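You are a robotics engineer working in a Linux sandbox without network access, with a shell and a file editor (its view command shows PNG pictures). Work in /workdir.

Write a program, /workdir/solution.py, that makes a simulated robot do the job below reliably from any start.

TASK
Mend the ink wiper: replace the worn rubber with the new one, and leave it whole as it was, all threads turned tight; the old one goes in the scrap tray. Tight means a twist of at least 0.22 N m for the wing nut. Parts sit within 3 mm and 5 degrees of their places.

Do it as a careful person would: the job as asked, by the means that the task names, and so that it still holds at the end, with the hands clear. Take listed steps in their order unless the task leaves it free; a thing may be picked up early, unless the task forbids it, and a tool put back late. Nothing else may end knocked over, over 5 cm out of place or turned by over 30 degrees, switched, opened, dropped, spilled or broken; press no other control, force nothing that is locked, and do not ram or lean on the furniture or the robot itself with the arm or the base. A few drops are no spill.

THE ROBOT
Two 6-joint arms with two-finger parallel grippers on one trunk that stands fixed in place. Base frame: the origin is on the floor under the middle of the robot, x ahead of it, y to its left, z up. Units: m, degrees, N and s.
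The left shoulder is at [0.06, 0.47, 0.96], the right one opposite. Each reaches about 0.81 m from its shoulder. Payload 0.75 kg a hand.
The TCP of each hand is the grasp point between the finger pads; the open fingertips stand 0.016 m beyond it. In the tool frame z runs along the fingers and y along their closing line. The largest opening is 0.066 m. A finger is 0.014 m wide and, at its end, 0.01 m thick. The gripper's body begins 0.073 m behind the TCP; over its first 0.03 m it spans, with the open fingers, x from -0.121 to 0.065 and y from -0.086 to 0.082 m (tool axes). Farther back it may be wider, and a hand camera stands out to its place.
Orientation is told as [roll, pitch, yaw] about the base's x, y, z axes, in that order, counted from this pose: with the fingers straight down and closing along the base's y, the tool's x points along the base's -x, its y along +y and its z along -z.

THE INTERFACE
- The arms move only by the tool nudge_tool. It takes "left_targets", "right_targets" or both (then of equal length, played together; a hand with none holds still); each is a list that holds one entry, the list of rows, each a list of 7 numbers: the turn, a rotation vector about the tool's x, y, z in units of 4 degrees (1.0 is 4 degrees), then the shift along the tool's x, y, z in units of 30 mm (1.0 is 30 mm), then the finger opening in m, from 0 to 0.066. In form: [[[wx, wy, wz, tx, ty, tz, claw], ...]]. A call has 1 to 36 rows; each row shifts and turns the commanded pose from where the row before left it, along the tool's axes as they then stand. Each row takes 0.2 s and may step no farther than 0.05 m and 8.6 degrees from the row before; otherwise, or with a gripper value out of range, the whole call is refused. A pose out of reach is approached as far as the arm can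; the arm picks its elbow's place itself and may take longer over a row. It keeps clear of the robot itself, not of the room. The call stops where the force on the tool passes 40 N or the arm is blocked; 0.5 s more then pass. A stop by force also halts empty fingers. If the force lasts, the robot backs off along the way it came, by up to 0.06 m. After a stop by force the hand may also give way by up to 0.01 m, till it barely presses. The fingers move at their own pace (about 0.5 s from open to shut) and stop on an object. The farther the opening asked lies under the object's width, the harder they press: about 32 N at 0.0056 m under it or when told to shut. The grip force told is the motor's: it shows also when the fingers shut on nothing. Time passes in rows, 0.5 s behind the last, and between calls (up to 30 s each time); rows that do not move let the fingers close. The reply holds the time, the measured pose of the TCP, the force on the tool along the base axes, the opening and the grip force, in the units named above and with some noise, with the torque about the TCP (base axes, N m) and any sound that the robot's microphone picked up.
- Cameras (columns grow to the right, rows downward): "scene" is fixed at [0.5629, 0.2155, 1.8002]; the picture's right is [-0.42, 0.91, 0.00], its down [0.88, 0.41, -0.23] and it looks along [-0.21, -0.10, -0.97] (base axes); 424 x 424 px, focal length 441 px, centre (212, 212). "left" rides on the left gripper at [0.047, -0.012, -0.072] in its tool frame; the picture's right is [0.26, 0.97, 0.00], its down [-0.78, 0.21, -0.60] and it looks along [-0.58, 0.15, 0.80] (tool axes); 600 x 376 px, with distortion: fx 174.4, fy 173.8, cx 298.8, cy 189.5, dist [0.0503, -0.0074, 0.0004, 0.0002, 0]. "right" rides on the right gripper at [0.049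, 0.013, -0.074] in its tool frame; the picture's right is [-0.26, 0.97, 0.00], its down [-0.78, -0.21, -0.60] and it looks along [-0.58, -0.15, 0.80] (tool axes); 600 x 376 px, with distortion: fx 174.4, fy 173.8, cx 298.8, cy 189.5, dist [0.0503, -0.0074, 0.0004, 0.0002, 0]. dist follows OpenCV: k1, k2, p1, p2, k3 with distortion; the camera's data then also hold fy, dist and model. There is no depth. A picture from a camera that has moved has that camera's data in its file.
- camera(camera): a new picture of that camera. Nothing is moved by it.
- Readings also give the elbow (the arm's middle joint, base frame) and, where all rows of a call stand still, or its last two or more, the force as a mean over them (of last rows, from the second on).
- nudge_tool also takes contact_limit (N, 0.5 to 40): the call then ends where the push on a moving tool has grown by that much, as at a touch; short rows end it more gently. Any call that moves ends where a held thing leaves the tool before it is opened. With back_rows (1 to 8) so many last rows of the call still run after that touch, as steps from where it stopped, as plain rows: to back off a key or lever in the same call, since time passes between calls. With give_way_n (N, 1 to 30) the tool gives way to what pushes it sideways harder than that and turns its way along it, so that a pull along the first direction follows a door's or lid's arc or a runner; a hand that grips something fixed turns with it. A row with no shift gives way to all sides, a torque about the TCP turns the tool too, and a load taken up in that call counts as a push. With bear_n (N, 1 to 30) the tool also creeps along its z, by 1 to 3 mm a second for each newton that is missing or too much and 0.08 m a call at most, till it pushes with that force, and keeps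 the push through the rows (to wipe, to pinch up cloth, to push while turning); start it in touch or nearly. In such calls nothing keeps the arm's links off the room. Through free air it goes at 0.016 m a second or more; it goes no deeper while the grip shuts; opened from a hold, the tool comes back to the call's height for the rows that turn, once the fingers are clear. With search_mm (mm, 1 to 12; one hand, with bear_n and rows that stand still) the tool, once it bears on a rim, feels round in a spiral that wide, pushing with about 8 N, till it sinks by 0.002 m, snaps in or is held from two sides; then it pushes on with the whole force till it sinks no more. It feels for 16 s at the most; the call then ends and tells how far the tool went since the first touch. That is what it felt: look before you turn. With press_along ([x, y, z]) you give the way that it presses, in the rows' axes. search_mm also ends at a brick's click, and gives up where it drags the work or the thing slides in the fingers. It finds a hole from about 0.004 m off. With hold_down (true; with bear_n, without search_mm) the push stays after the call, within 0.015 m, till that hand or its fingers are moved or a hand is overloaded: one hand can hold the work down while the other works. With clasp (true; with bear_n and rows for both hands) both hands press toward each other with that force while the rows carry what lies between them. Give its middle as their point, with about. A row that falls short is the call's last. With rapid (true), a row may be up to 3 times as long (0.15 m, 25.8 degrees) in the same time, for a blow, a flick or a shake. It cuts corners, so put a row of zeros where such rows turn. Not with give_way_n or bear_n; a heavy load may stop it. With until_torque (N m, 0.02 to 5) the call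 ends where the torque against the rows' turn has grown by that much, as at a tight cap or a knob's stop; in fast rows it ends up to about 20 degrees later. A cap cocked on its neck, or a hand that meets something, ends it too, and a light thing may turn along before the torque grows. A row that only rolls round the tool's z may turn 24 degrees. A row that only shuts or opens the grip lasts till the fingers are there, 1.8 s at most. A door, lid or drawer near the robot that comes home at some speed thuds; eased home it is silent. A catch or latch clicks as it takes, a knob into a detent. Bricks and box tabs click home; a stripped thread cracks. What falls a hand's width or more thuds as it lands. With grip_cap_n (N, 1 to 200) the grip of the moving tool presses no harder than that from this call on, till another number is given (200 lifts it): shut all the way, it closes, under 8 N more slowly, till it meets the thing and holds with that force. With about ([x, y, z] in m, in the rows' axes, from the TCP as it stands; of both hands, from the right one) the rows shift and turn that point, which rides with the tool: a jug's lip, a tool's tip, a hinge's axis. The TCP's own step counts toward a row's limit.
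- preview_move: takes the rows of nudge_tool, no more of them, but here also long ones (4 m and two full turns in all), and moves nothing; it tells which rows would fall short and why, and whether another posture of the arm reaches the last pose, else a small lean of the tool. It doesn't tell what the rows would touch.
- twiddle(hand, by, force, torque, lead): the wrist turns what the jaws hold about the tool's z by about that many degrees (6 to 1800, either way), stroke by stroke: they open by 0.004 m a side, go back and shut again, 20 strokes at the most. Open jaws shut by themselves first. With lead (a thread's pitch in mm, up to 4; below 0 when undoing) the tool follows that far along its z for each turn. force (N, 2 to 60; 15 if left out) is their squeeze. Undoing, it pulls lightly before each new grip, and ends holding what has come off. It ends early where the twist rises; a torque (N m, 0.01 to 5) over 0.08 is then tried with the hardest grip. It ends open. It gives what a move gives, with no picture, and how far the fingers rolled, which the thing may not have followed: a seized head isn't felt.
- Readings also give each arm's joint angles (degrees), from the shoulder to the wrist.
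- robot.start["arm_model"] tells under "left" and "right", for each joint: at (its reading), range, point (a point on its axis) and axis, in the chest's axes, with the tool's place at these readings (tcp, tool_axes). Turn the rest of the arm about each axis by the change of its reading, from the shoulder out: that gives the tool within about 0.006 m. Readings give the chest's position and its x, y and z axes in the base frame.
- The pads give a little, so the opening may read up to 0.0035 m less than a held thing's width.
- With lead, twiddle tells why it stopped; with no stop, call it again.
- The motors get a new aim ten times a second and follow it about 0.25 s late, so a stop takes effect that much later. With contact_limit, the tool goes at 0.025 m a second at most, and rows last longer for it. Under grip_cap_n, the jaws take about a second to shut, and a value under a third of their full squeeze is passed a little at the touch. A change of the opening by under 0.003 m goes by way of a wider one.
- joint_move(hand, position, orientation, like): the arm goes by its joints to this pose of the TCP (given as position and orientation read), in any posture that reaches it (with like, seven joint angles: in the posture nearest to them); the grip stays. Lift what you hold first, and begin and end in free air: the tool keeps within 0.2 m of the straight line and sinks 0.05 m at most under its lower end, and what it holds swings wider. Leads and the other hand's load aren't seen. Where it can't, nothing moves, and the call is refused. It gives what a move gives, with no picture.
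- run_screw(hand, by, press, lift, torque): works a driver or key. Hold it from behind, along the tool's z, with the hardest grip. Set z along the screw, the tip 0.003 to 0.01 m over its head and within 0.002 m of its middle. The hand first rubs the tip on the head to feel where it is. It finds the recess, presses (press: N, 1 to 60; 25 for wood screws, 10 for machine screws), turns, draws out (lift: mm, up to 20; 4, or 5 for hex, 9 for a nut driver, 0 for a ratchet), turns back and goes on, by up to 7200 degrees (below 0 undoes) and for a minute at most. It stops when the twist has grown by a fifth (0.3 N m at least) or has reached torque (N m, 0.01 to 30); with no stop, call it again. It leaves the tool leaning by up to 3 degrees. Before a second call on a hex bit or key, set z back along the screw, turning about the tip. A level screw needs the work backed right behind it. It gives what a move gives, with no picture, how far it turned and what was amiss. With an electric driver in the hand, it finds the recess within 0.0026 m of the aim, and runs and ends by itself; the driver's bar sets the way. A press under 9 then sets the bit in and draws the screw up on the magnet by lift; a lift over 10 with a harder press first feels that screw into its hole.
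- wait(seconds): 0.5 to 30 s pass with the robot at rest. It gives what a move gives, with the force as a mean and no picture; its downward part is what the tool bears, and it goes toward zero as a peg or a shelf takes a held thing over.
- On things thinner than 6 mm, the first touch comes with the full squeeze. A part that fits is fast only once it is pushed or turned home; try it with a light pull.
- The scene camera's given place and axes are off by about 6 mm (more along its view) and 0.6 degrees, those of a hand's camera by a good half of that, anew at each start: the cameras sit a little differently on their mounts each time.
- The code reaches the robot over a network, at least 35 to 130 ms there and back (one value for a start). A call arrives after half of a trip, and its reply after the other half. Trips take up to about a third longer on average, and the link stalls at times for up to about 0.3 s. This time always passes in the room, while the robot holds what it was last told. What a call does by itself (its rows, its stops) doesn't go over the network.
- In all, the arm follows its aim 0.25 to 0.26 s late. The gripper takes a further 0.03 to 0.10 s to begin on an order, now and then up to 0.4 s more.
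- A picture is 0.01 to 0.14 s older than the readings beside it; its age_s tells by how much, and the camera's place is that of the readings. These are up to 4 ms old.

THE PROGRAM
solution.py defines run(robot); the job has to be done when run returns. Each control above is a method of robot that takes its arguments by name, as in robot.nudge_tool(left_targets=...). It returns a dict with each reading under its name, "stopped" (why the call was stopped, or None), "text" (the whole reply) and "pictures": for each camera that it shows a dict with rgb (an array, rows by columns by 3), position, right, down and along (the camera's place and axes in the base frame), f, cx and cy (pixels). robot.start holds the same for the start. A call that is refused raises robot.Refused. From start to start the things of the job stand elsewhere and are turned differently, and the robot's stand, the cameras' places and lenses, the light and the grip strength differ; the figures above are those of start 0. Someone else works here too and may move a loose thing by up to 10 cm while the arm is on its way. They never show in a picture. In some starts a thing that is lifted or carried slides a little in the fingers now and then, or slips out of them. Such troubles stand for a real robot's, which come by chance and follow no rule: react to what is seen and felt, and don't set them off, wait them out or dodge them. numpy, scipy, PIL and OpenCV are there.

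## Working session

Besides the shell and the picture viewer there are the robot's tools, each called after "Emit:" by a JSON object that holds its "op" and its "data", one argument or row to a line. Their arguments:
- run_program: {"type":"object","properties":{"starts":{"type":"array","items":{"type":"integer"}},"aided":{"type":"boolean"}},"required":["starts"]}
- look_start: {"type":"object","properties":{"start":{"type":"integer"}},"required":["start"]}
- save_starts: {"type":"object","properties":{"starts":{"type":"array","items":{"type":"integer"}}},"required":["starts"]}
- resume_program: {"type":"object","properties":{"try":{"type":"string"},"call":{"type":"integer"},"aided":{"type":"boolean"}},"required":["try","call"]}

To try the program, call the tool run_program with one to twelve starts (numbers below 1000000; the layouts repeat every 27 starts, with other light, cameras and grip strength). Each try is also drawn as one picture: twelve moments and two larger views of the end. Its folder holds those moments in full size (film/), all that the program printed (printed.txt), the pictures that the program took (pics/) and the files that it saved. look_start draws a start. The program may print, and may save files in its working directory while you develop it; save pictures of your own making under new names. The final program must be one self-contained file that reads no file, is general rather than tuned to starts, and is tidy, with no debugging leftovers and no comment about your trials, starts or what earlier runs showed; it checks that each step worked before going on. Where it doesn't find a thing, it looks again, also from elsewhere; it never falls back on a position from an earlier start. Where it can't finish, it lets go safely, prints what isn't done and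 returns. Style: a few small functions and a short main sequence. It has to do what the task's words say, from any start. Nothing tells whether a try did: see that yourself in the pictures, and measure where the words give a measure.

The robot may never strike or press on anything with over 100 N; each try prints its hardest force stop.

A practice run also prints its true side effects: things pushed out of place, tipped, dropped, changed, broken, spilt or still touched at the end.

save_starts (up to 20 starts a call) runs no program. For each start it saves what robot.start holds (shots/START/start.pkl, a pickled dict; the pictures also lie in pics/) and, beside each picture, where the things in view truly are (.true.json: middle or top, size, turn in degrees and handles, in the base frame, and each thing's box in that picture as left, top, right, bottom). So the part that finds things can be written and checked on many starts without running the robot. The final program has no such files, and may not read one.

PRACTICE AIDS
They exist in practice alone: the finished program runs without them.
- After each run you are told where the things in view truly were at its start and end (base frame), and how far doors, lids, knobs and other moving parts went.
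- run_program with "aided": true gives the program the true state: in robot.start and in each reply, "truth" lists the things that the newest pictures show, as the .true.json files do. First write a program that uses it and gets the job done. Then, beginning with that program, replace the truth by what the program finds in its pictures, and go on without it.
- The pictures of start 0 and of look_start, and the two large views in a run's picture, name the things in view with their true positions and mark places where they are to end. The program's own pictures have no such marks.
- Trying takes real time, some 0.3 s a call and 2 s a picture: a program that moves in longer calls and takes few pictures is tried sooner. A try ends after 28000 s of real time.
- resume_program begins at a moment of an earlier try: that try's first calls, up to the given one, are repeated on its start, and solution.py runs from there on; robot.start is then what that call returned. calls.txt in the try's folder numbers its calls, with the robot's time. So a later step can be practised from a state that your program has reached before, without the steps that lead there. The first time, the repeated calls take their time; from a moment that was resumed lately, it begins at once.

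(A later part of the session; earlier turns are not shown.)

View /workdir/runs/051_start1039/film.png

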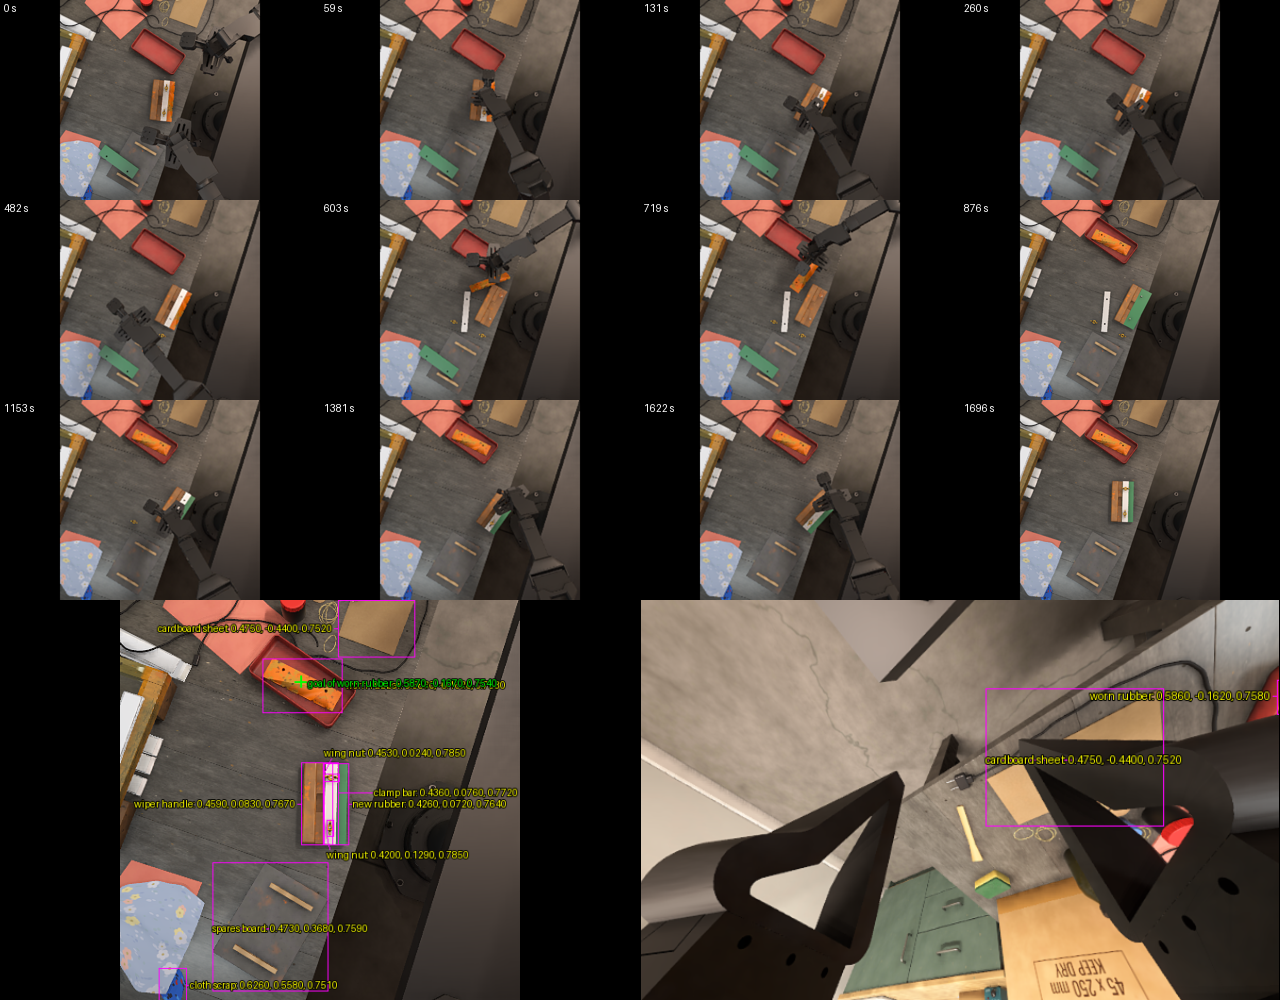

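```bash
cd /workdir; head -3 runs/051_start1039/calls.txt | cut -c1-300; awk '{print}' runs/051_start1039/calls.txt | cut -c1-170 | awk 'NR>=480 && NR<=720' | head -260
```

```text
1 3.7 s nudge_tool
2 4.5 s joint_move
3 8.7 s nudge_tool
480 535.3 s nudge_tool
481 536.5 s nudge_tool
482 538.6 s nudge_tool
483 538.7 s camera
484 542.2 s nudge_tool
485 543.0 s joint_move
486 543.0 s camera
487 547.5 s nudge_tool
488 547.5 s camera
489 551.4 s nudge_tool
490 552.2 s joint_move
491 556.3 s nudge_tool
492 556.4 s camera
493 561.2 s nudge_tool
494 562.0 s joint_move
495 567.4 s nudge_tool
496 567.5 s camera
497 569.1 s nudge_tool
498 569.1 s camera
499 570.1 s nudge_tool
500 570.9 s nudge_tool
501 571.6 s nudge_tool
502 572.4 s nudge_tool
503 573.1 s nudge_tool
504 573.9 s nudge_tool
505 574.6 s nudge_tool
506 575.4 s nudge_tool
507 576.1 s nudge_tool
508 576.9 s nudge_tool
509 577.6 s nudge_tool
510 578.4 s nudge_tool
511 579.1 s nudge_tool
512 579.9 s nudge_tool
513 580.6 s nudge_tool
514 581.4 s nudge_tool
515 582.1 s nudge_tool
516 582.9 s nudge_tool
517 583.8 s nudge_tool
518 584.5 s nudge_tool
519 585.2 s nudge_tool
520 586.0 s nudge_tool
521 586.7 s nudge_tool
522 588.2 s nudge_tool
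523 588.9 s nudge_tool
524 589.7 s nudge_tool
525 590.4 s nudge_tool
526 591.2 s nudge_tool
527 592.0 s nudge_tool
528 592.7 s nudge_tool
529 593.5 s nudge_tool
530 594.2 s nudge_tool
531 595.0 s nudge_tool
532 595.7 s nudge_tool
533 596.5 s nudge_tool
534 597.2 s nudge_tool
535 597.3 s camera
536 599.7 s nudge_tool
537 602.9 s nudge_tool
538 603.6 s nudge_tool
539 604.4 s nudge_tool
540 605.3 s nudge_tool
541 606.3 s nudge_tool
542 607.6 s nudge_tool
543 611.4 s nudge_tool
544 612.2 s joint_move
545 612.3 s camera
546 616.8 s nudge_tool
547 616.8 s camera
548 620.7 s nudge_tool
549 620.8 s camera
550 627.2 s nudge_tool
551 627.3 s camera
552 632.4 s nudge_tool
553 632.5 s camera
554 638.5 s nudge_tool
555 639.7 s nudge_tool
556 640.4 s nudge_tool
557 641.2 s nudge_tool
558 641.9 s nudge_tool
559 642.7 s nudge_tool
560 643.4 s nudge_tool
561 646.8 s nudge_tool
562 648.2 s nudge_tool
563 649.3 s nudge_tool
564 653.1 s nudge_tool
565 653.2 s camera
566 656.7 s nudge_tool
567 657.9 s nudge_tool
568 658.6 s nudge_tool
569 659.4 s nudge_tool
570 660.1 s nudge_tool
571 660.9 s nudge_tool
572 661.6 s nudge_tool
573 665.0 s nudge_tool
574 666.1 s nudge_tool
575 667.5 s nudge_tool
576 667.5 s camera
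577 672.5 s nudge_tool
578 673.7 s nudge_tool
579 674.4 s nudge_tool
580 675.2 s nudge_tool
581 675.9 s nudge_tool
582 676.7 s nudge_tool
583 677.4 s nudge_tool
584 678.2 s nudge_tool
585 678.9 s nudge_tool
586 682.3 s nudge_tool
587 683.7 s nudge_tool
588 684.8 s nudge_tool
589 688.6 s nudge_tool
590 688.6 s camera
591 692.1 s nudge_tool
592 692.2 s camera
593 693.6 s nudge_tool
594 693.6 s camera
595 694.5 s nudge_tool
596 695.2 s nudge_tool
597 696.0 s nudge_tool
598 696.8 s nudge_tool
599 697.5 s nudge_tool
600 698.3 s nudge_tool
601 699.0 s nudge_tool
602 699.8 s nudge_tool
603 700.5 s nudge_tool
604 701.3 s nudge_tool
605 702.0 s nudge_tool
606 702.8 s nudge_tool
607 703.5 s nudge_tool
608 704.3 s nudge_tool
609 705.0 s nudge_tool
610 705.8 s nudge_tool
611 706.5 s nudge_tool
612 707.3 s nudge_tool
613 708.0 s nudge_tool
614 708.8 s nudge_tool
615 709.5 s nudge_tool
616 710.3 s nudge_tool
617 711.0 s nudge_tool
618 711.8 s nudge_tool
619 712.5 s nudge_tool
620 713.3 s nudge_tool
621 714.0 s nudge_tool
622 714.8 s nudge_tool
623 715.5 s nudge_tool
624 716.2 s nudge_tool
625 717.0 s nudge_tool
626 717.8 s nudge_tool
627 718.5 s nudge_tool
628 719.2 s nudge_tool
629 720.0 s nudge_tool
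630 720.8 s nudge_tool
631 721.5 s nudge_tool
632 722.9 s nudge_tool
633 724.4 s nudge_tool
634 728.0 s nudge_tool
635 728.8 s joint_move
636 728.8 s camera
637 733.3 s nudge_tool
638 733.4 s camera
639 737.5 s nudge_tool
640 737.5 s camera
641 744.2 s nudge_tool
642 744.2 s camera
643 748.1 s nudge_tool
644 748.1 s camera
645 752.6 s nudge_tool
646 752.7 s camera
647 754.1 s nudge_tool
648 754.2 s camera
649 755.0 s nudge_tool
650 755.8 s nudge_tool
651 756.5 s nudge_tool
652 757.3 s nudge_tool
653 758.0 s nudge_tool
654 758.8 s nudge_tool
655 759.5 s nudge_tool
656 760.3 s nudge_tool
657 761.0 s nudge_tool
658 761.8 s nudge_tool
659 762.6 s nudge_tool
660 763.3 s nudge_tool
661 764.1 s nudge_tool
662 764.8 s nudge_tool
663 765.6 s nudge_tool
664 766.3 s nudge_tool
665 767.1 s nudge_tool
666 767.9 s nudge_tool
667 768.7 s nudge_tool
668 769.4 s nudge_tool
669 770.2 s nudge_tool
670 771.6 s nudge_tool
671 772.4 s nudge_tool
672 773.1 s nudge_tool
673 773.9 s nudge_tool
674 774.6 s nudge_tool
675 775.4 s nudge_tool
676 776.1 s nudge_tool
677 776.2 s camera
678 778.9 s nudge_tool
679 783.8 s nudge_tool
680 784.9 s nudge_tool
681 785.6 s nudge_tool
682 786.4 s nudge_tool
683 787.2 s nudge_tool
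684 787.9 s nudge_tool
685 788.7 s nudge_tool
686 789.4 s nudge_tool
687 790.2 s nudge_tool
688 790.9 s nudge_tool
689 791.7 s nudge_tool
690 792.5 s nudge_tool
691 793.3 s nudge_tool
692 794.0 s nudge_tool
693 794.8 s nudge_tool
694 795.5 s nudge_tool
695 796.8 s nudge_tool
696 797.5 s nudge_tool
697 798.3 s nudge_tool
698 799.0 s nudge_tool
699 799.9 s nudge_tool
700 800.6 s nudge_tool
701 801.5 s nudge_tool
702 803.0 s nudge_tool
703 806.6 s nudge_tool
704 806.7 s camera
705 810.4 s nudge_tool
706 811.2 s joint_move
707 811.2 s camera
708 814.5 s nudge_tool
709 814.6 s camera
710 817.2 s nudge_tool
711 817.3 s camera
712 818.8 s nudge_tool
713 818.8 s camera
714 819.7 s nudge_tool
715 820.4 s nudge_tool
716 821.2 s nudge_tool
717 821.9 s nudge_tool
718 822.7 s nudge_tool
719 823.4 s nudge_tool
720 824.2 s nudge_tool
```

```bash
cd /workdir; grep -n "^def \|^class " solution.py; grep -n -i "tray" solution.py
```

```text
13:def frame(rot=np.eye(3), at=(0, 0, 0)):
19:def shift(x=0, y=0, z=0):
23:def turn(axes, degrees):
27:def twist(v):
31:def rotvec(T):
35:def inv(T):
39:def apply(T, points):
43:def unit(v):
47:def heading(T):
51:def gap(A, B):
55:def angle(A, B):
59:def slant(A, B):
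64:def near(A, B, distance, degrees):
68:def wrap(degrees):
72:def flat(T, height):
77:def blend(A, B, part):
85:class Trouble(Exception):
89:class NoWay(Trouble):
126:def extent(box, degrees):
131:def placed(boxes, x=0, y=0, z=0):
138:class View:
175:def sample(image, pixels):
181:def cast(bodies, eye, rays):
202:def box_edges(box, eye, spacing):
222:def across(view, points, ways):
229:def expected_edges(view, boxes, pose, others):
250:def snap(view, pixels, normals, change, reach):
265:def settle(misses, scatter, weights, scale, x):
282:def fit_edges(view, boxes, guess, others, scatter):
301:def plan(view, plane, half, grain):
310:def kinds(rgb, known, grain):
325:def stencil(boxes, degrees, grain):
339:def search(view, boxes, plane, reach, swing, grain=.002):
359:def leaning(view, boxes, level):
370:def right_way_round(view, pose):
394:def both_fingers(points, width):
399:def finger_edges(view, width):
410:def find_mount(shots, told):
435:def mask_fingers(view, tool, width):
450:def grid(shape):
454:def brass(view, pose, reach, others):
476:def nut_outline(view, pose, low, shape, zoom=1):
484:def nut_area(view, pose):
488:def halo(outline):
494:def fit_nut(view, guess, reach, swing, others, free=(0, 1, 5)):
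547:class Arm:
847:def strip_grip(box, along, lean, flip, cant, rise, steepest):
855:def strip_grips(box, places=(.01, -.005, .025, -.02, .04, -.035, .055, -.05), steepest=35):
871:def hand_points(opening):
886:def footprint(boxes, margin=0):
892:def spread(poses, points):
897:def cells(points):
901:def under(image, points):
907:def relief(bodies, margin):
917:def pale_patches(rgb, known):
927:class Part:
939:class Bench:
1109:def holds(arms, poses, grips, heights):
1122:def takes(bench, arms, part):
1135:def leans(bench, arms, part):
1141:def push_over(bench, arms, part):
1160:def wiper_retreat(bench, arms, part):
1169:def tray_goals(tray):
1177:def endings(bench, arms, part, grips):
1189:def cheapest(goals, options, costs):
1194:def next_leg(bench, arms, part, park=False, room=.012):
1235:def plain_grip(arm):
1242:def present_grip(arm):
1250:def nut_effort(arm, nuts):
1257:def station_cost(bench, arms, parts, wipers):
1275:def distance_cost(goal):
1280:def strain(bench, arm, grip, goals):
1288:def wiper_moves(bench, arms):
1308:def loose_moves(bench, arms, part):
1314:def wiper_leg(bench, arms, cost):
1324:def clearing(bench, arms, part, park):
1358:class Hands:
1627:class Threads(Hands):
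1784:class Job(Threads):
1926:def run(robot):
1:"""Mend the ink wiper: nuts off, bar off, worn rubber to the tray, new rubber on, bar on, nuts tight."""
111:TRAY = [Box((-.115, -.055, 0), (.115, .055, .004), 'red'),
948:        self.tray, self.board = Part('scrap tray', TRAY), Part('spares board', BOARD)
949:        self.parts = [self.wiper, self.tray, self.new, self.board, self.worn, self.bar, *self.nuts]
1039:        """Find the wiper or the tray afresh if a loose part lies by it, and see whether that part is on its seat."""
1040:        for base in (self.wiper, self.tray):
1056:            self.edge = min(apply(p.pose, footprint(p.boxes))[:, 0].min() for p in (self.wiper, self.tray, self.board))
1072:        """Whether the worn rubber lies within the tray's walls."""
1073:        points = apply(inv(self.tray.pose) @ self.place(self.worn), footprint(WORN))
1169:def tray_goals(tray):
1170:    """Poses at which the worn rubber may be let go in the tray, the lowest and most central first."""
1173:    return [tray @ shift(x, y, z) @ turn('z', a + b) @ shift(*-footprint(WORN).mean(0))
1180:        goals = tray_goals(bench.tray.pose)
1264:        side = {bench.worn: bench.tray, bench.new: bench.new}.get(part)
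1444:        if not other.stowed and gap(shift(*other.shoulder), part.pose) < .66 and part is not bench.tray:
1536:        """Set the held part down at a pose: on the bench by touch, in the tray from just over its floor."""
1537:        part, walled = arm.held, gap(goal, self.bench.tray.pose) < .05
1822:            self.examine(self.bench.tray)
```

```bash
cd /workdir; sed -n 1358,1626p solution.py
```

```text
class Hands:
    """The two arms at the bench."""

    def __init__(self, robot):
        self.robot, self.bench = robot, Bench()
        self.arms = [Arm(robot, side) for side in ('left', 'right')]
        self.mishaps = Trouble, robot.Refused, ValueError, cv2.error  # the last two: a picture that yields no fit

    @property
    def holder(self):
        return next((arm for arm in self.arms if arm.held), None)

    def holds(self, part):
        return any(arm.held is part for arm in self.arms)

    def retire(self, *but):
        """Take the empty hands out of the way."""
        for arm in self.arms:
            if not arm.held and (arm.adrift or not (arm in but or arm.stowed)):
                arm.stow()

    def survey(self, *sought):
        """Look over the bench for these things and for lost ones; for what does not show, look with the hands too."""
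        bench = self.bench
        self.retire()
        view = View(self.robot.camera(camera='scene')['pictures']['scene'])
        missing = bench.update(view, [p for p in bench.parts if (p.lost or p in sought) and p.boxes is not NUT])
        for across, arm in product((.15, .38), self.arms):
            if missing and not self.holder:
                self.retire(arm)
                arm.go(arm.rolled(shift(.32, across * np.sign(arm.shoulder[1]), BENCH + .2) @ DOWN, 0), OPEN)
                missing = bench.update(arm.look(), missing)
        for part in missing:
            if part.pose is None:
                raise Trouble(f'the {part.name} was not found')
        bench.chart(view)

    def overlook(self, arm, part, roll=0):
        """Bring a hand to where its camera has a good view of a thing."""
        self.retire(arm)
        pose = arm.rolled(shift(*part.pose[:3, 3]) @ DOWN, roll) @ shift(x=.02)
        arm.travel(arm.toward(pose, BENCH + .11), OPEN)

    def true_up(self, wiper):
        """Find where each hand's camera sits, and make the arms' readings agree with the scene camera at the wiper."""
        known = wiper.pose
        for arm in self.arms:
            self.overlook(arm, wiper)
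            arm.calibrate()
            fit = self.bench.locate(arm.look(), wiper, self.bench.bodies(wiper), UNSURE, [(.06, 16)])
            wiper.lost = fit.share < wiper.fair
            if wiper.lost:
                raise Trouble(f'the {arm.side} hand does not see the wiper')
            arm.anchor(fit.pose, known)
        self.survey(wiper)
        if wiper.pose is not known:
            raise Trouble('the wiper has been moved')

    def others(self, arm, part):
        """What may hide a part from a hand's camera."""
        others = self.bench.bodies(part, arm.held)
        if arm.held and arm.held is not part:
            others.append((HELD_NUT if arm.held.boxes is NUT else self.bench.shape(arm.held), arm.pose @ arm.hold))
        return others

    def accept(self, arm, part, pose):
        """Note where a hand's camera shows a thing; the wiper also tells the arm what is level."""
        if part.seat is None and slant(pose, MAP) < 8:
            pose = arm.level(pose) if part is self.bench.wiper else flat(pose, BENCH)
        part.pose = pose

    def inspect(self, arm, part, leeway=None):
        """From where a hand is, find exactly a thing that is near where it was, or the wiper if it is on it."""
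        view, part = arm.look(), self.bench.wiper if part.mounted else part
        fit = self.bench.locate(view, part, self.others(arm, part), leeway or part.leeway)
        if fit.share < part.fair:
            raise Trouble(f'the {part.name} is not where it was')
        self.accept(arm, part, fit.pose)
        view.pose = arm.pose @ arm.mount
        return view

    def examine(self, part):
        """Go and look for a thing, or the wiper if it is on it; from more sides if it is hard to make out."""
        bench = self.bench
        part = bench.wiper if part.mounted else part
        arm, other = sorted(self.arms, key=lambda a: gap(shift(*a.shoulder), part.pose))
        if not other.stowed and gap(shift(*other.shoulder), part.pose) < .66 and part is not bench.tray:
            arm = other
        views, poses, others, last = [], [], bench.bodies(part), part.pose
        for roll in (0, 85, -85):
            self.overlook(arm, part, roll)
            views.append(arm.look())
            pose, share, _ = bench.locate(views[-1], part, others, part.leeway, (NEAR, FAR, FARTHEST)[:2 + part.lost])
            poses.append(pose)
            part.pose = pose if share > .2 and not roll else last  # a first hint gets a closer look
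            if share > part.plain:
                break
        else:
            shares = [np.median([bench.refit(view, part, pose, others, FAIR).share for view in views])
                      for pose in poses]
            pose, share = poses[np.argmax(shares)], max(shares)
        part.lost = share < part.fair
        if part.lost:
            raise Trouble(f'the {part.name} was not found')
        self.accept(arm, part, pose)
        if part.seat is not None:
            bench.relate(views[-1], part)

    def regard(self, arm, view):
        """See how the held part lies in the fingers."""
        part, guess = arm.held, arm.pose @ arm.hold
        guesses = [guess]
        if part.boxes is not NUT:
            guesses += [arm.pose @ inv(plain_grip(arm).pose), guess @ shift(.008), guess @ shift(-.008)]
        fits = (self.bench.refit(view, part, pose, self.others(arm, part), IN_GRIP) for pose in guesses)
        fit = max(fits, key=lambda f: f.share * f.count)
        if fit.share > .45:
            arm.hold = inv(arm.pose) @ fit.pose
        elif part.boxes is not NUT or arm.width < WINGS - .005:
            raise Trouble(f'the {part.name} does not sit in the fingers as it should')

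    def close_on(self, arm, part, width):
        """Shut the fingers on a part and check by their opening that they have it."""
        place = self.bench.place(part)
        hold = inv(arm.pose) @ place
        arm.grip(0)
        if not .8 * width - .003 < arm.width < width + .003:
            raise Trouble(f'the fingers did not close on the {part.name}')
        arm.held, arm.hold, arm.refuge = part, hold, flat(place, place[2, 3])

    def let_go(self, arm):
        """Open the fingers from what they hold, and rise from it."""
        part = arm.held
        part.pose = arm.pose @ arm.hold
        arm.grip(min(arm.width + SLACK + .002, OPEN))
        arm.creep(shift(z=.016) @ arm.pose, .004)
        arm.go(arm.toward(arm.pose, arm.pose[2, 3] + .045), pace=.02)

    def seize(self, part, leg):
        """Grip a part for a leg of its way, unless it turns out to lie quite otherwise than was planned for."""
        arm, grip, planned = leg.arm, leg.grip, self.bench.place(part)
        self.retire(arm)
        for height in (.06, .022):
            target = self.bench.place(part) @ grip.pose
            arm.travel(arm.toward(target, target[2, 3] + height), min(grip.width + SLACK, OPEN))
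            self.inspect(arm, part)
            if not near(planned, self.bench.place(part), .03, 20):
                return False
        target = self.bench.place(part) @ grip.pose
        arm.centre(target)
        for side in (0, .004, -.004):
            if side:
                arm.creep(shift(z=.004) @ arm.pose)
                arm.centre(target @ shift(y=side))
            if not arm.alight(target @ shift(y=side)):
                break
        else:
            raise Trouble(f'the fingers met something over the {part.name}')
        if part.seat is not None and part.boxes is not NUT:
            arm.creep(shift(z=-.003) @ target @ shift(y=side), .002)  # a strip is thin: grip it as deep as may be
        self.close_on(arm, part, grip.width)
        arm.hold = shift(y=side) @ arm.hold
        if part.mounted or not leg.last:
            arm.refuge = leg.goal
        return True

    def take(self, part, leg):
        """Grip a part and draw it straight up, a far wiper first inward; then look at how it lies in the fingers."""
        if not self.seize(part, leg):
            return
        arm, height = leg.arm, STUD_TOP - part.seat[2, 3] + .006 if part.mounted else .01
        part.mounted, part.pose = False, self.bench.place(part)
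        if part is self.bench.wiper and arm.overhang(arm.pose).any():
            arm.go(shift(*-arm.overhang(arm.pose), .004) @ arm.pose, pace=.008)
        arm.creep(shift(z=height) @ arm.pose)
        self.regard(arm, arm.look())

    def lay(self, arm, goal):
        """Set the held part down at a pose: on the bench by touch, in the tray from just over its floor."""
        part, walled = arm.held, gap(goal, self.bench.tray.pose) < .05
        target = goal @ present_grip(arm).pose
        arm.travel(arm.toward(target, target[2, 3] + (.04 if walled else .012)))
        if not (arm.creep(target if walled else shift(z=-.014) @ target) or walled):
            raise Trouble(f'nothing is there to bear the {part.name}')
        over = apply(arm.pose @ arm.hold, footprint(part.boxes))[:, 2].min() - goal[2, 3]
        if over > (.006 if part.boxes is NUT else .012):
            if part.boxes is NUT:  # it may have slid down in the fingers
                arm.hold = arm.hold @ shift(z=-min(over, .01))
            raise Trouble(f'the {part.name} met something on its way down')
        self.let_go(arm)
        part.pose = goal

    def topple(self, part):
        """Make a leaning strip fall flat; where it cannot be pushed over, slide the wiper from under it."""
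        if push := push_over(self.bench, self.arms, part):
            arm, start, end = push
            self.retire(arm)
            arm.travel(shift(z=.02) @ start, 0)
            if arm.alight(start, .001):
                raise Trouble(f'the fingers met something behind the {part.name}')
            arm.go(end, pace=.006)
            arm.go(shift(z=.03) @ end)
            part.pose = flat(shift(*(end - start)[:3, 3] / 2) @ part.pose, BENCH)
        elif self.seize(self.bench.wiper, leg := wiper_retreat(self.bench, self.arms, part)):
            leg.arm.go(shift(z=.004) @ leg.goal @ inv(leg.arm.hold), pace=.006)
            part.pose = leg.goal @ inv(self.bench.wiper.pose) @ part.pose  # unless it has fallen, it has come along
            self.lay(leg.arm, leg.goal)

    def hover(self, arm, goal, leeway=SURE):
        """Bring the held part to a pose over the wiper, look at both from there, and centre it."""
        wiper = self.bench.wiper
        target = wiper.pose @ goal @ inv(arm.hold)
        if leeway is not SURE:
            arm.travel(arm.toward(target, target[2, 3]))
        elif not near(arm.pose, target, .015, 3):
            arm.go(shift(z=.006) @ target, pace=.012)
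        elif arm.creep(arm.aim(wiper.pose @ goal), .004):
            return
        self.regard(arm, self.inspect(arm, wiper, leeway))
        if leeway is SURE:
            arm.centre(arm.aim(wiper.pose @ goal))

    def seat(self, arm):
        """Slip the held strip over the studs and down to its seat; as it hides the wiper, look first from beside it."""
        part, wiper = arm.held, self.bench.wiper
        for _ in range(2):
            self.hover(arm, shift(0, -.045, STUD_TOP + .02), FAIR)
        beside = wiper.pose
        self.hover(arm, shift(z=STUD_TOP + .008))
        for x, y in SEAT_SEARCH + ((inv(wiper.pose) @ beside)[0, 3] / 2, 0):  # midway between the two views
            self.hover(arm, shift(x, y, STUD_TOP + .003))
            if self.slip_on(arm, wiper.pose @ shift(x, y) @ part.seat):
                return self.let_go(arm)
        raise Trouble(f'the {part.name} does not go over the studs')

    def slip_on(self, arm, seat):
        """Lower the held strip to its seat, easing it off the handle's shoulder; tell whether it got there."""
        low = seat[2, 3] + max(.004, .002 - apply(inv(arm.hold), (0, 0, TIP))[2])  # the fingertips may land first
        for forward in (0, .0015, .003):
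            if forward:
                arm.creep(arm.aim(flat(seat, height + .003) @ shift(y=-forward)))
            arm.creep(arm.aim(seat @ shift(0, -forward, -.003)), .002)
            height = (arm.pose @ arm.hold)[2, 3]
            if not low < height < BENCH + STUD_TOP - .006:
                break
        return height < max(low, BENCH + .017)

    def carry(self, thing, leg):
        """Take a thing and lay it down in the same grip; the wiper stays low unless something is in between."""
        self.take(thing, leg)
        if self.holds(thing):
            way = np.array([blend(thing.pose, leg.goal, k / 8) for k in range(1, 8)])
            if thing is self.bench.wiper and len(self.bench.rests(thing, way, 0)) == len(way):
                leg.arm.go(shift(z=.012) @ leg.goal @ inv(leg.arm.hold), pace=.012)
            self.lay(leg.arm, leg.goal)

    def shift_wiper(self, cost):
        """Carry the wiper to where this cost of its pose is low, if it does not lie well enough."""
        for _ in range(4):
            if not wiper_leg(self.bench, self.arms, cost):
                return
            self.examine(self.bench.wiper)
            if leg := wiper_leg(self.bench, self.arms, cost):
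                self.carry(self.bench.wiper, leg)


# ---------------------------------------------------------------- the wing nuts
```

```bash
cd /workdir; sed -n 1784,1940p solution.py; sed -n 85,137p solution.py
```

```text
class Job(Threads):
    """The steps of the repair; each may be begun again after a mishap."""

    home = None  # where the wiper lay at first

    def prepare(self):
        """Find the things, true up the arms, and clear the ground round the wiper."""
        self.persist(self.true_up, self.bench.wiper)
        self.home = self.bench.wiper.pose
        if not self.bench.apart(self.bench.new, .02):
            self.persist(self.put_by, self.bench.new)

    def bring(self, part, done, park=False):
        """Move a part toward its end, or with park out of the way, leg by leg till it is seen to be done."""
        for _ in range(9):
            if not self.holds(part):
                self.examine(part)
                if done():
                    return
                if part.boxes is NUT and part.mounted:
                    self.unscrew(part)
                elif leans(self.bench, self.arms, part):
                    self.topple(part)
                else:
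                    self.take(part, next_leg(self.bench, self.arms, part, park))
            if self.holds(part):
                leg = next_leg(self.bench, self.arms, part, park)
                if leg.last and part is not self.bench.worn:
                    (self.start_nut if part.boxes is NUT else self.seat)(leg.arm)
                else:
                    self.lay(leg.arm, leg.goal)
        raise Trouble(f'the {part.name} does not get to its place')

    def put_by(self, part):
        self.bring(part, lambda: self.bench.apart(part, .02 if part is self.bench.new else .004), park=True)

    def throw_out(self, part):
        if not self.holder:
            self.examine(self.bench.tray)
        self.bring(part, self.bench.scrapped)

    def remove(self, part):
        """Throw a part out; while other parts are in the way of that, put it by."""
        try:
            self.throw_out(part)
        except NoWay:
            self.put_by(part)

    def fit(self, part):
        self.bring(part, lambda: part.mounted)

    def fasten(self, nut):
        if nut.mounted and nut.seat[2, 3] > SEATED + .002:
            self.unscrew(nut)
        if not nut.mounted:
            self.fit(nut)
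        self.run_down(nut)
        self.tighten(nut)

    def put_back(self, wiper):
        self.set_down()
        self.shift_wiper(distance_cost(self.home))
        self.examine(wiper)
        if not near(wiper.pose, self.home, .045, 25):
            raise Trouble('the wiper is not back in its place')

    def make_room(self, part, park, rank):
        """Move what bars a part's way; if no one move will do, put by the loose part of this rank in nearness."""
        bench, places = self.bench, (self.bench.place(part), shift(self.bench.edge + .07, 0, BENCH))
        if move := clearing(bench, self.arms, part, park):
            other, leg = move
            self.examine(other)
            return self.carry(other, leg)
        if loose := [p for p in bench.loose if p is not part]:
            other = sorted(loose, key=lambda p: min(gap(p.pose, place) for place in places))[rank % len(loose)]
            old = other.pose
            self.bring(other, lambda: gap(other.pose, old) > .05, park=True)

    def free_hands(self):
        """After a mishap, open the fingers unless they still carry something, and raise them."""
        for arm in self.arms:
            if arm.held and not arm.held.mounted:
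                arm.held.pose = flat(arm.pose @ arm.hold, BENCH)
            if not arm.held or arm.held.mounted or arm.width < .015:
                arm.grip(arm.opening or min(max(arm.width + SLACK, .02), OPEN))
            elif arm.held is self.bench.wiper and (arm.pose @ arm.hold)[2, 3] < BENCH + .012:
                self.lower()
            if arm.pose[2, 3] < CRUISE - .01:
                arm.creep(shift(z=.024) @ arm.pose, .004)
                arm.go(arm.toward(arm.pose, max(CRUISE, arm.pose[2, 3])), pace=.015)

    def set_down(self):
        """Lay down what a hand still carries."""
        if arm := self.holder:
            part = arm.held
            try:
                goal = part.pose if part.seat is None else next_leg(self.bench, self.arms, part, True).goal
            except NoWay:
                goal = arm.refuge
            self.lay(arm, goal)

    def lower(self):
        """Let what a hand still carries down where it is."""
        if arm := self.holder:
            arm.press(0)
            arm.creep(shift(z=BENCH + TIP - arm.pose[2, 3]) @ arm.pose)
            self.let_go(arm)

    def persist(self, step, part, ahead=()):
        """Do a step after a fresh look, with the wiper at hand for the parts ahead; after a mishap, begin it again."""
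        trouble = None
        for attempt in range(14):
            try:
                if attempt:
                    self.free_hands()
                    if attempt % 2 == 0 or not self.holds(part):
                        self.set_down()
                self.survey()
                before = self.bench.wiper.pose
                if isinstance(trouble, NoWay) and not self.holder:
                    self.make_room(part, step in (self.put_by, self.remove), attempt - 1)
                if ahead and not self.holder and gap(before, self.bench.wiper.pose) < .015:
                    self.shift_wiper(lambda poses: station_cost(self.bench, self.arms, ahead, poses))
                step(part)
                for arm in self.arms:
                    arm.snags.clear()
                return
            except self.mishaps as mishap:
                print('Beginning again:', trouble := mishap)
                for arm in self.arms:
                    arm.snags.append(arm.pose)
        raise Trouble(f'the work on the {part.name} keeps failing')

    def withdraw(self):
        """Let go of everything and take the hands away."""
        for action in (self.free_hands, self.set_down, self.lower, self.free_hands, self.retire):
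            try:
                action()
            except self.mishaps as trouble:
                print('While withdrawing:', trouble)


def run(robot):
    job = Job(robot)
    bench = job.bench
    steps = [*((job.put_by, nut) for nut in bench.nuts), (job.put_by, bench.bar), (job.remove, bench.worn),
             (job.fit, bench.new), (job.fit, bench.bar), *((job.fasten, nut) for nut in bench.nuts),
             (job.throw_out, bench.worn), (job.put_back, bench.wiper)]
    try:
        job.prepare()
        while steps:
            job.persist(*steps[0], ahead=[part for _, part in steps[:-2]])
            steps.pop(0)
        print('The wiper is mended.')
    except job.mishaps as trouble:
        print(f'Stopped: {trouble}. Not done:', ', '.join(f'{step.__name__} {part.name}' for step, part in steps))
    job.withdraw()
class Trouble(Exception):
    """A step could not be done."""


class NoWay(Trouble):
    """There is no room or reach for a move."""


# ---------------------------------------------------------------- the parts, as boxes
# Each has x along its length, y toward the handle's grip, and its origin underneath, between the studs.

Box = namedtuple('Box', 'low high stuff radius hole', defaults=(0.0, 0.0))
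BENCH = 0.75
STUD, STUD_TOP = 0.055, 0.033
BED, THICK = 0.010, 0.008
SEATED, FREE, PITCH = 0.026, 0.032, 0.001  # a nut's height when tight and when off its thread
HANDLE = [Box((-.09, -.0135, 0), (.09, .031, BED), 'wood'),
          Box((-.09, .014, BED), (-.02, .031, .018), 'wood'),
          Box((.02, .014, BED), (.09, .031, .018), 'wood'),
          Box((-.09, .031, 0), (.09, .061, .028), 'wood', radius=.005),
          *(Box((x - .003, -.003, BED), (x + .003, .003, STUD_TOP), 'stud') for x in (-STUD, STUD))]
WORN = [Box((-.09, -.0365, 0), (.09, .0135, THICK), 'worn')]
NEW = [Box((-.09, -.0365, 0), (.09, .0135, THICK), 'new', hole=.0035)]
BAR = [Box((-.09, -.013, 0), (.09, .013, THICK), 'steel', hole=.0035)]
NUT = [Box((-.016, -.016, 0), (.016, .016, .02), 'nut')]
HELD_NUT = [Box((-.008, -.008, 0), (.008, .008, .01), 'nut'), Box((-.017, -.003, .004), (.017, .003, .021), 'nut')]
TRAY = [Box((-.115, -.055, 0), (.115, .055, .004), 'red'),
        *(Box((-.115, y - .002, 0), (.115, y + .002, .03), 'red') for y in (-.053, .053)),
        *(Box((x - .002, -.055, 0), (x + .002, .055, .03), 'red') for x in (-.113, .113))]
BOARD = [Box((-.11, -.08, 0), (.11, .08, .008), 'bench'),
         *(Box((x - .0055, -.053, .008), (x + .0055, .053, .018), 'ridge') for x in (-.076, .076))]
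TABLE = [Box((-2, -2, -.01), (2, 2, 0), 'bench')]
RING = np.array([(np.cos(a), np.sin(a), 0) for a in np.arange(16) * np.pi / 8])
UNDRAWN = ('stud', 'nut')  # their boxes only hide what is behind them
# Rough colour of the top and of the sides.
COLOURS = {'bench': [(115, 112, 108)] * 2, 'wood': [(220, 155, 100), (120, 80, 45)],
           'worn': [(245, 150, 55), (140, 70, 20)], 'new': [(80, 165, 105), (40, 95, 58)],
           'steel': [(235, 230, 228), (115, 100, 90)], 'red': [(200, 80, 75), (130, 40, 40)],
           'ridge': [(240, 200, 150), (140, 100, 60)], 'stud': [(np.nan,) * 3] * 2, 'nut': [(200, np.nan, 40)] * 2}


def extent(box, degrees):
    """How wide and how high a box stands when it is tilted about its length."""
    return (np.abs(turn('x', degrees)[:3, :3]) @ np.subtract(box.high, box.low))[1:]


def placed(boxes, x=0, y=0, z=0):
    return [b._replace(low=np.add(b.low, (x, y, z)), high=np.add(b.high, (x, y, z))) for b in boxes]


# ---------------------------------------------------------------- pictures
```

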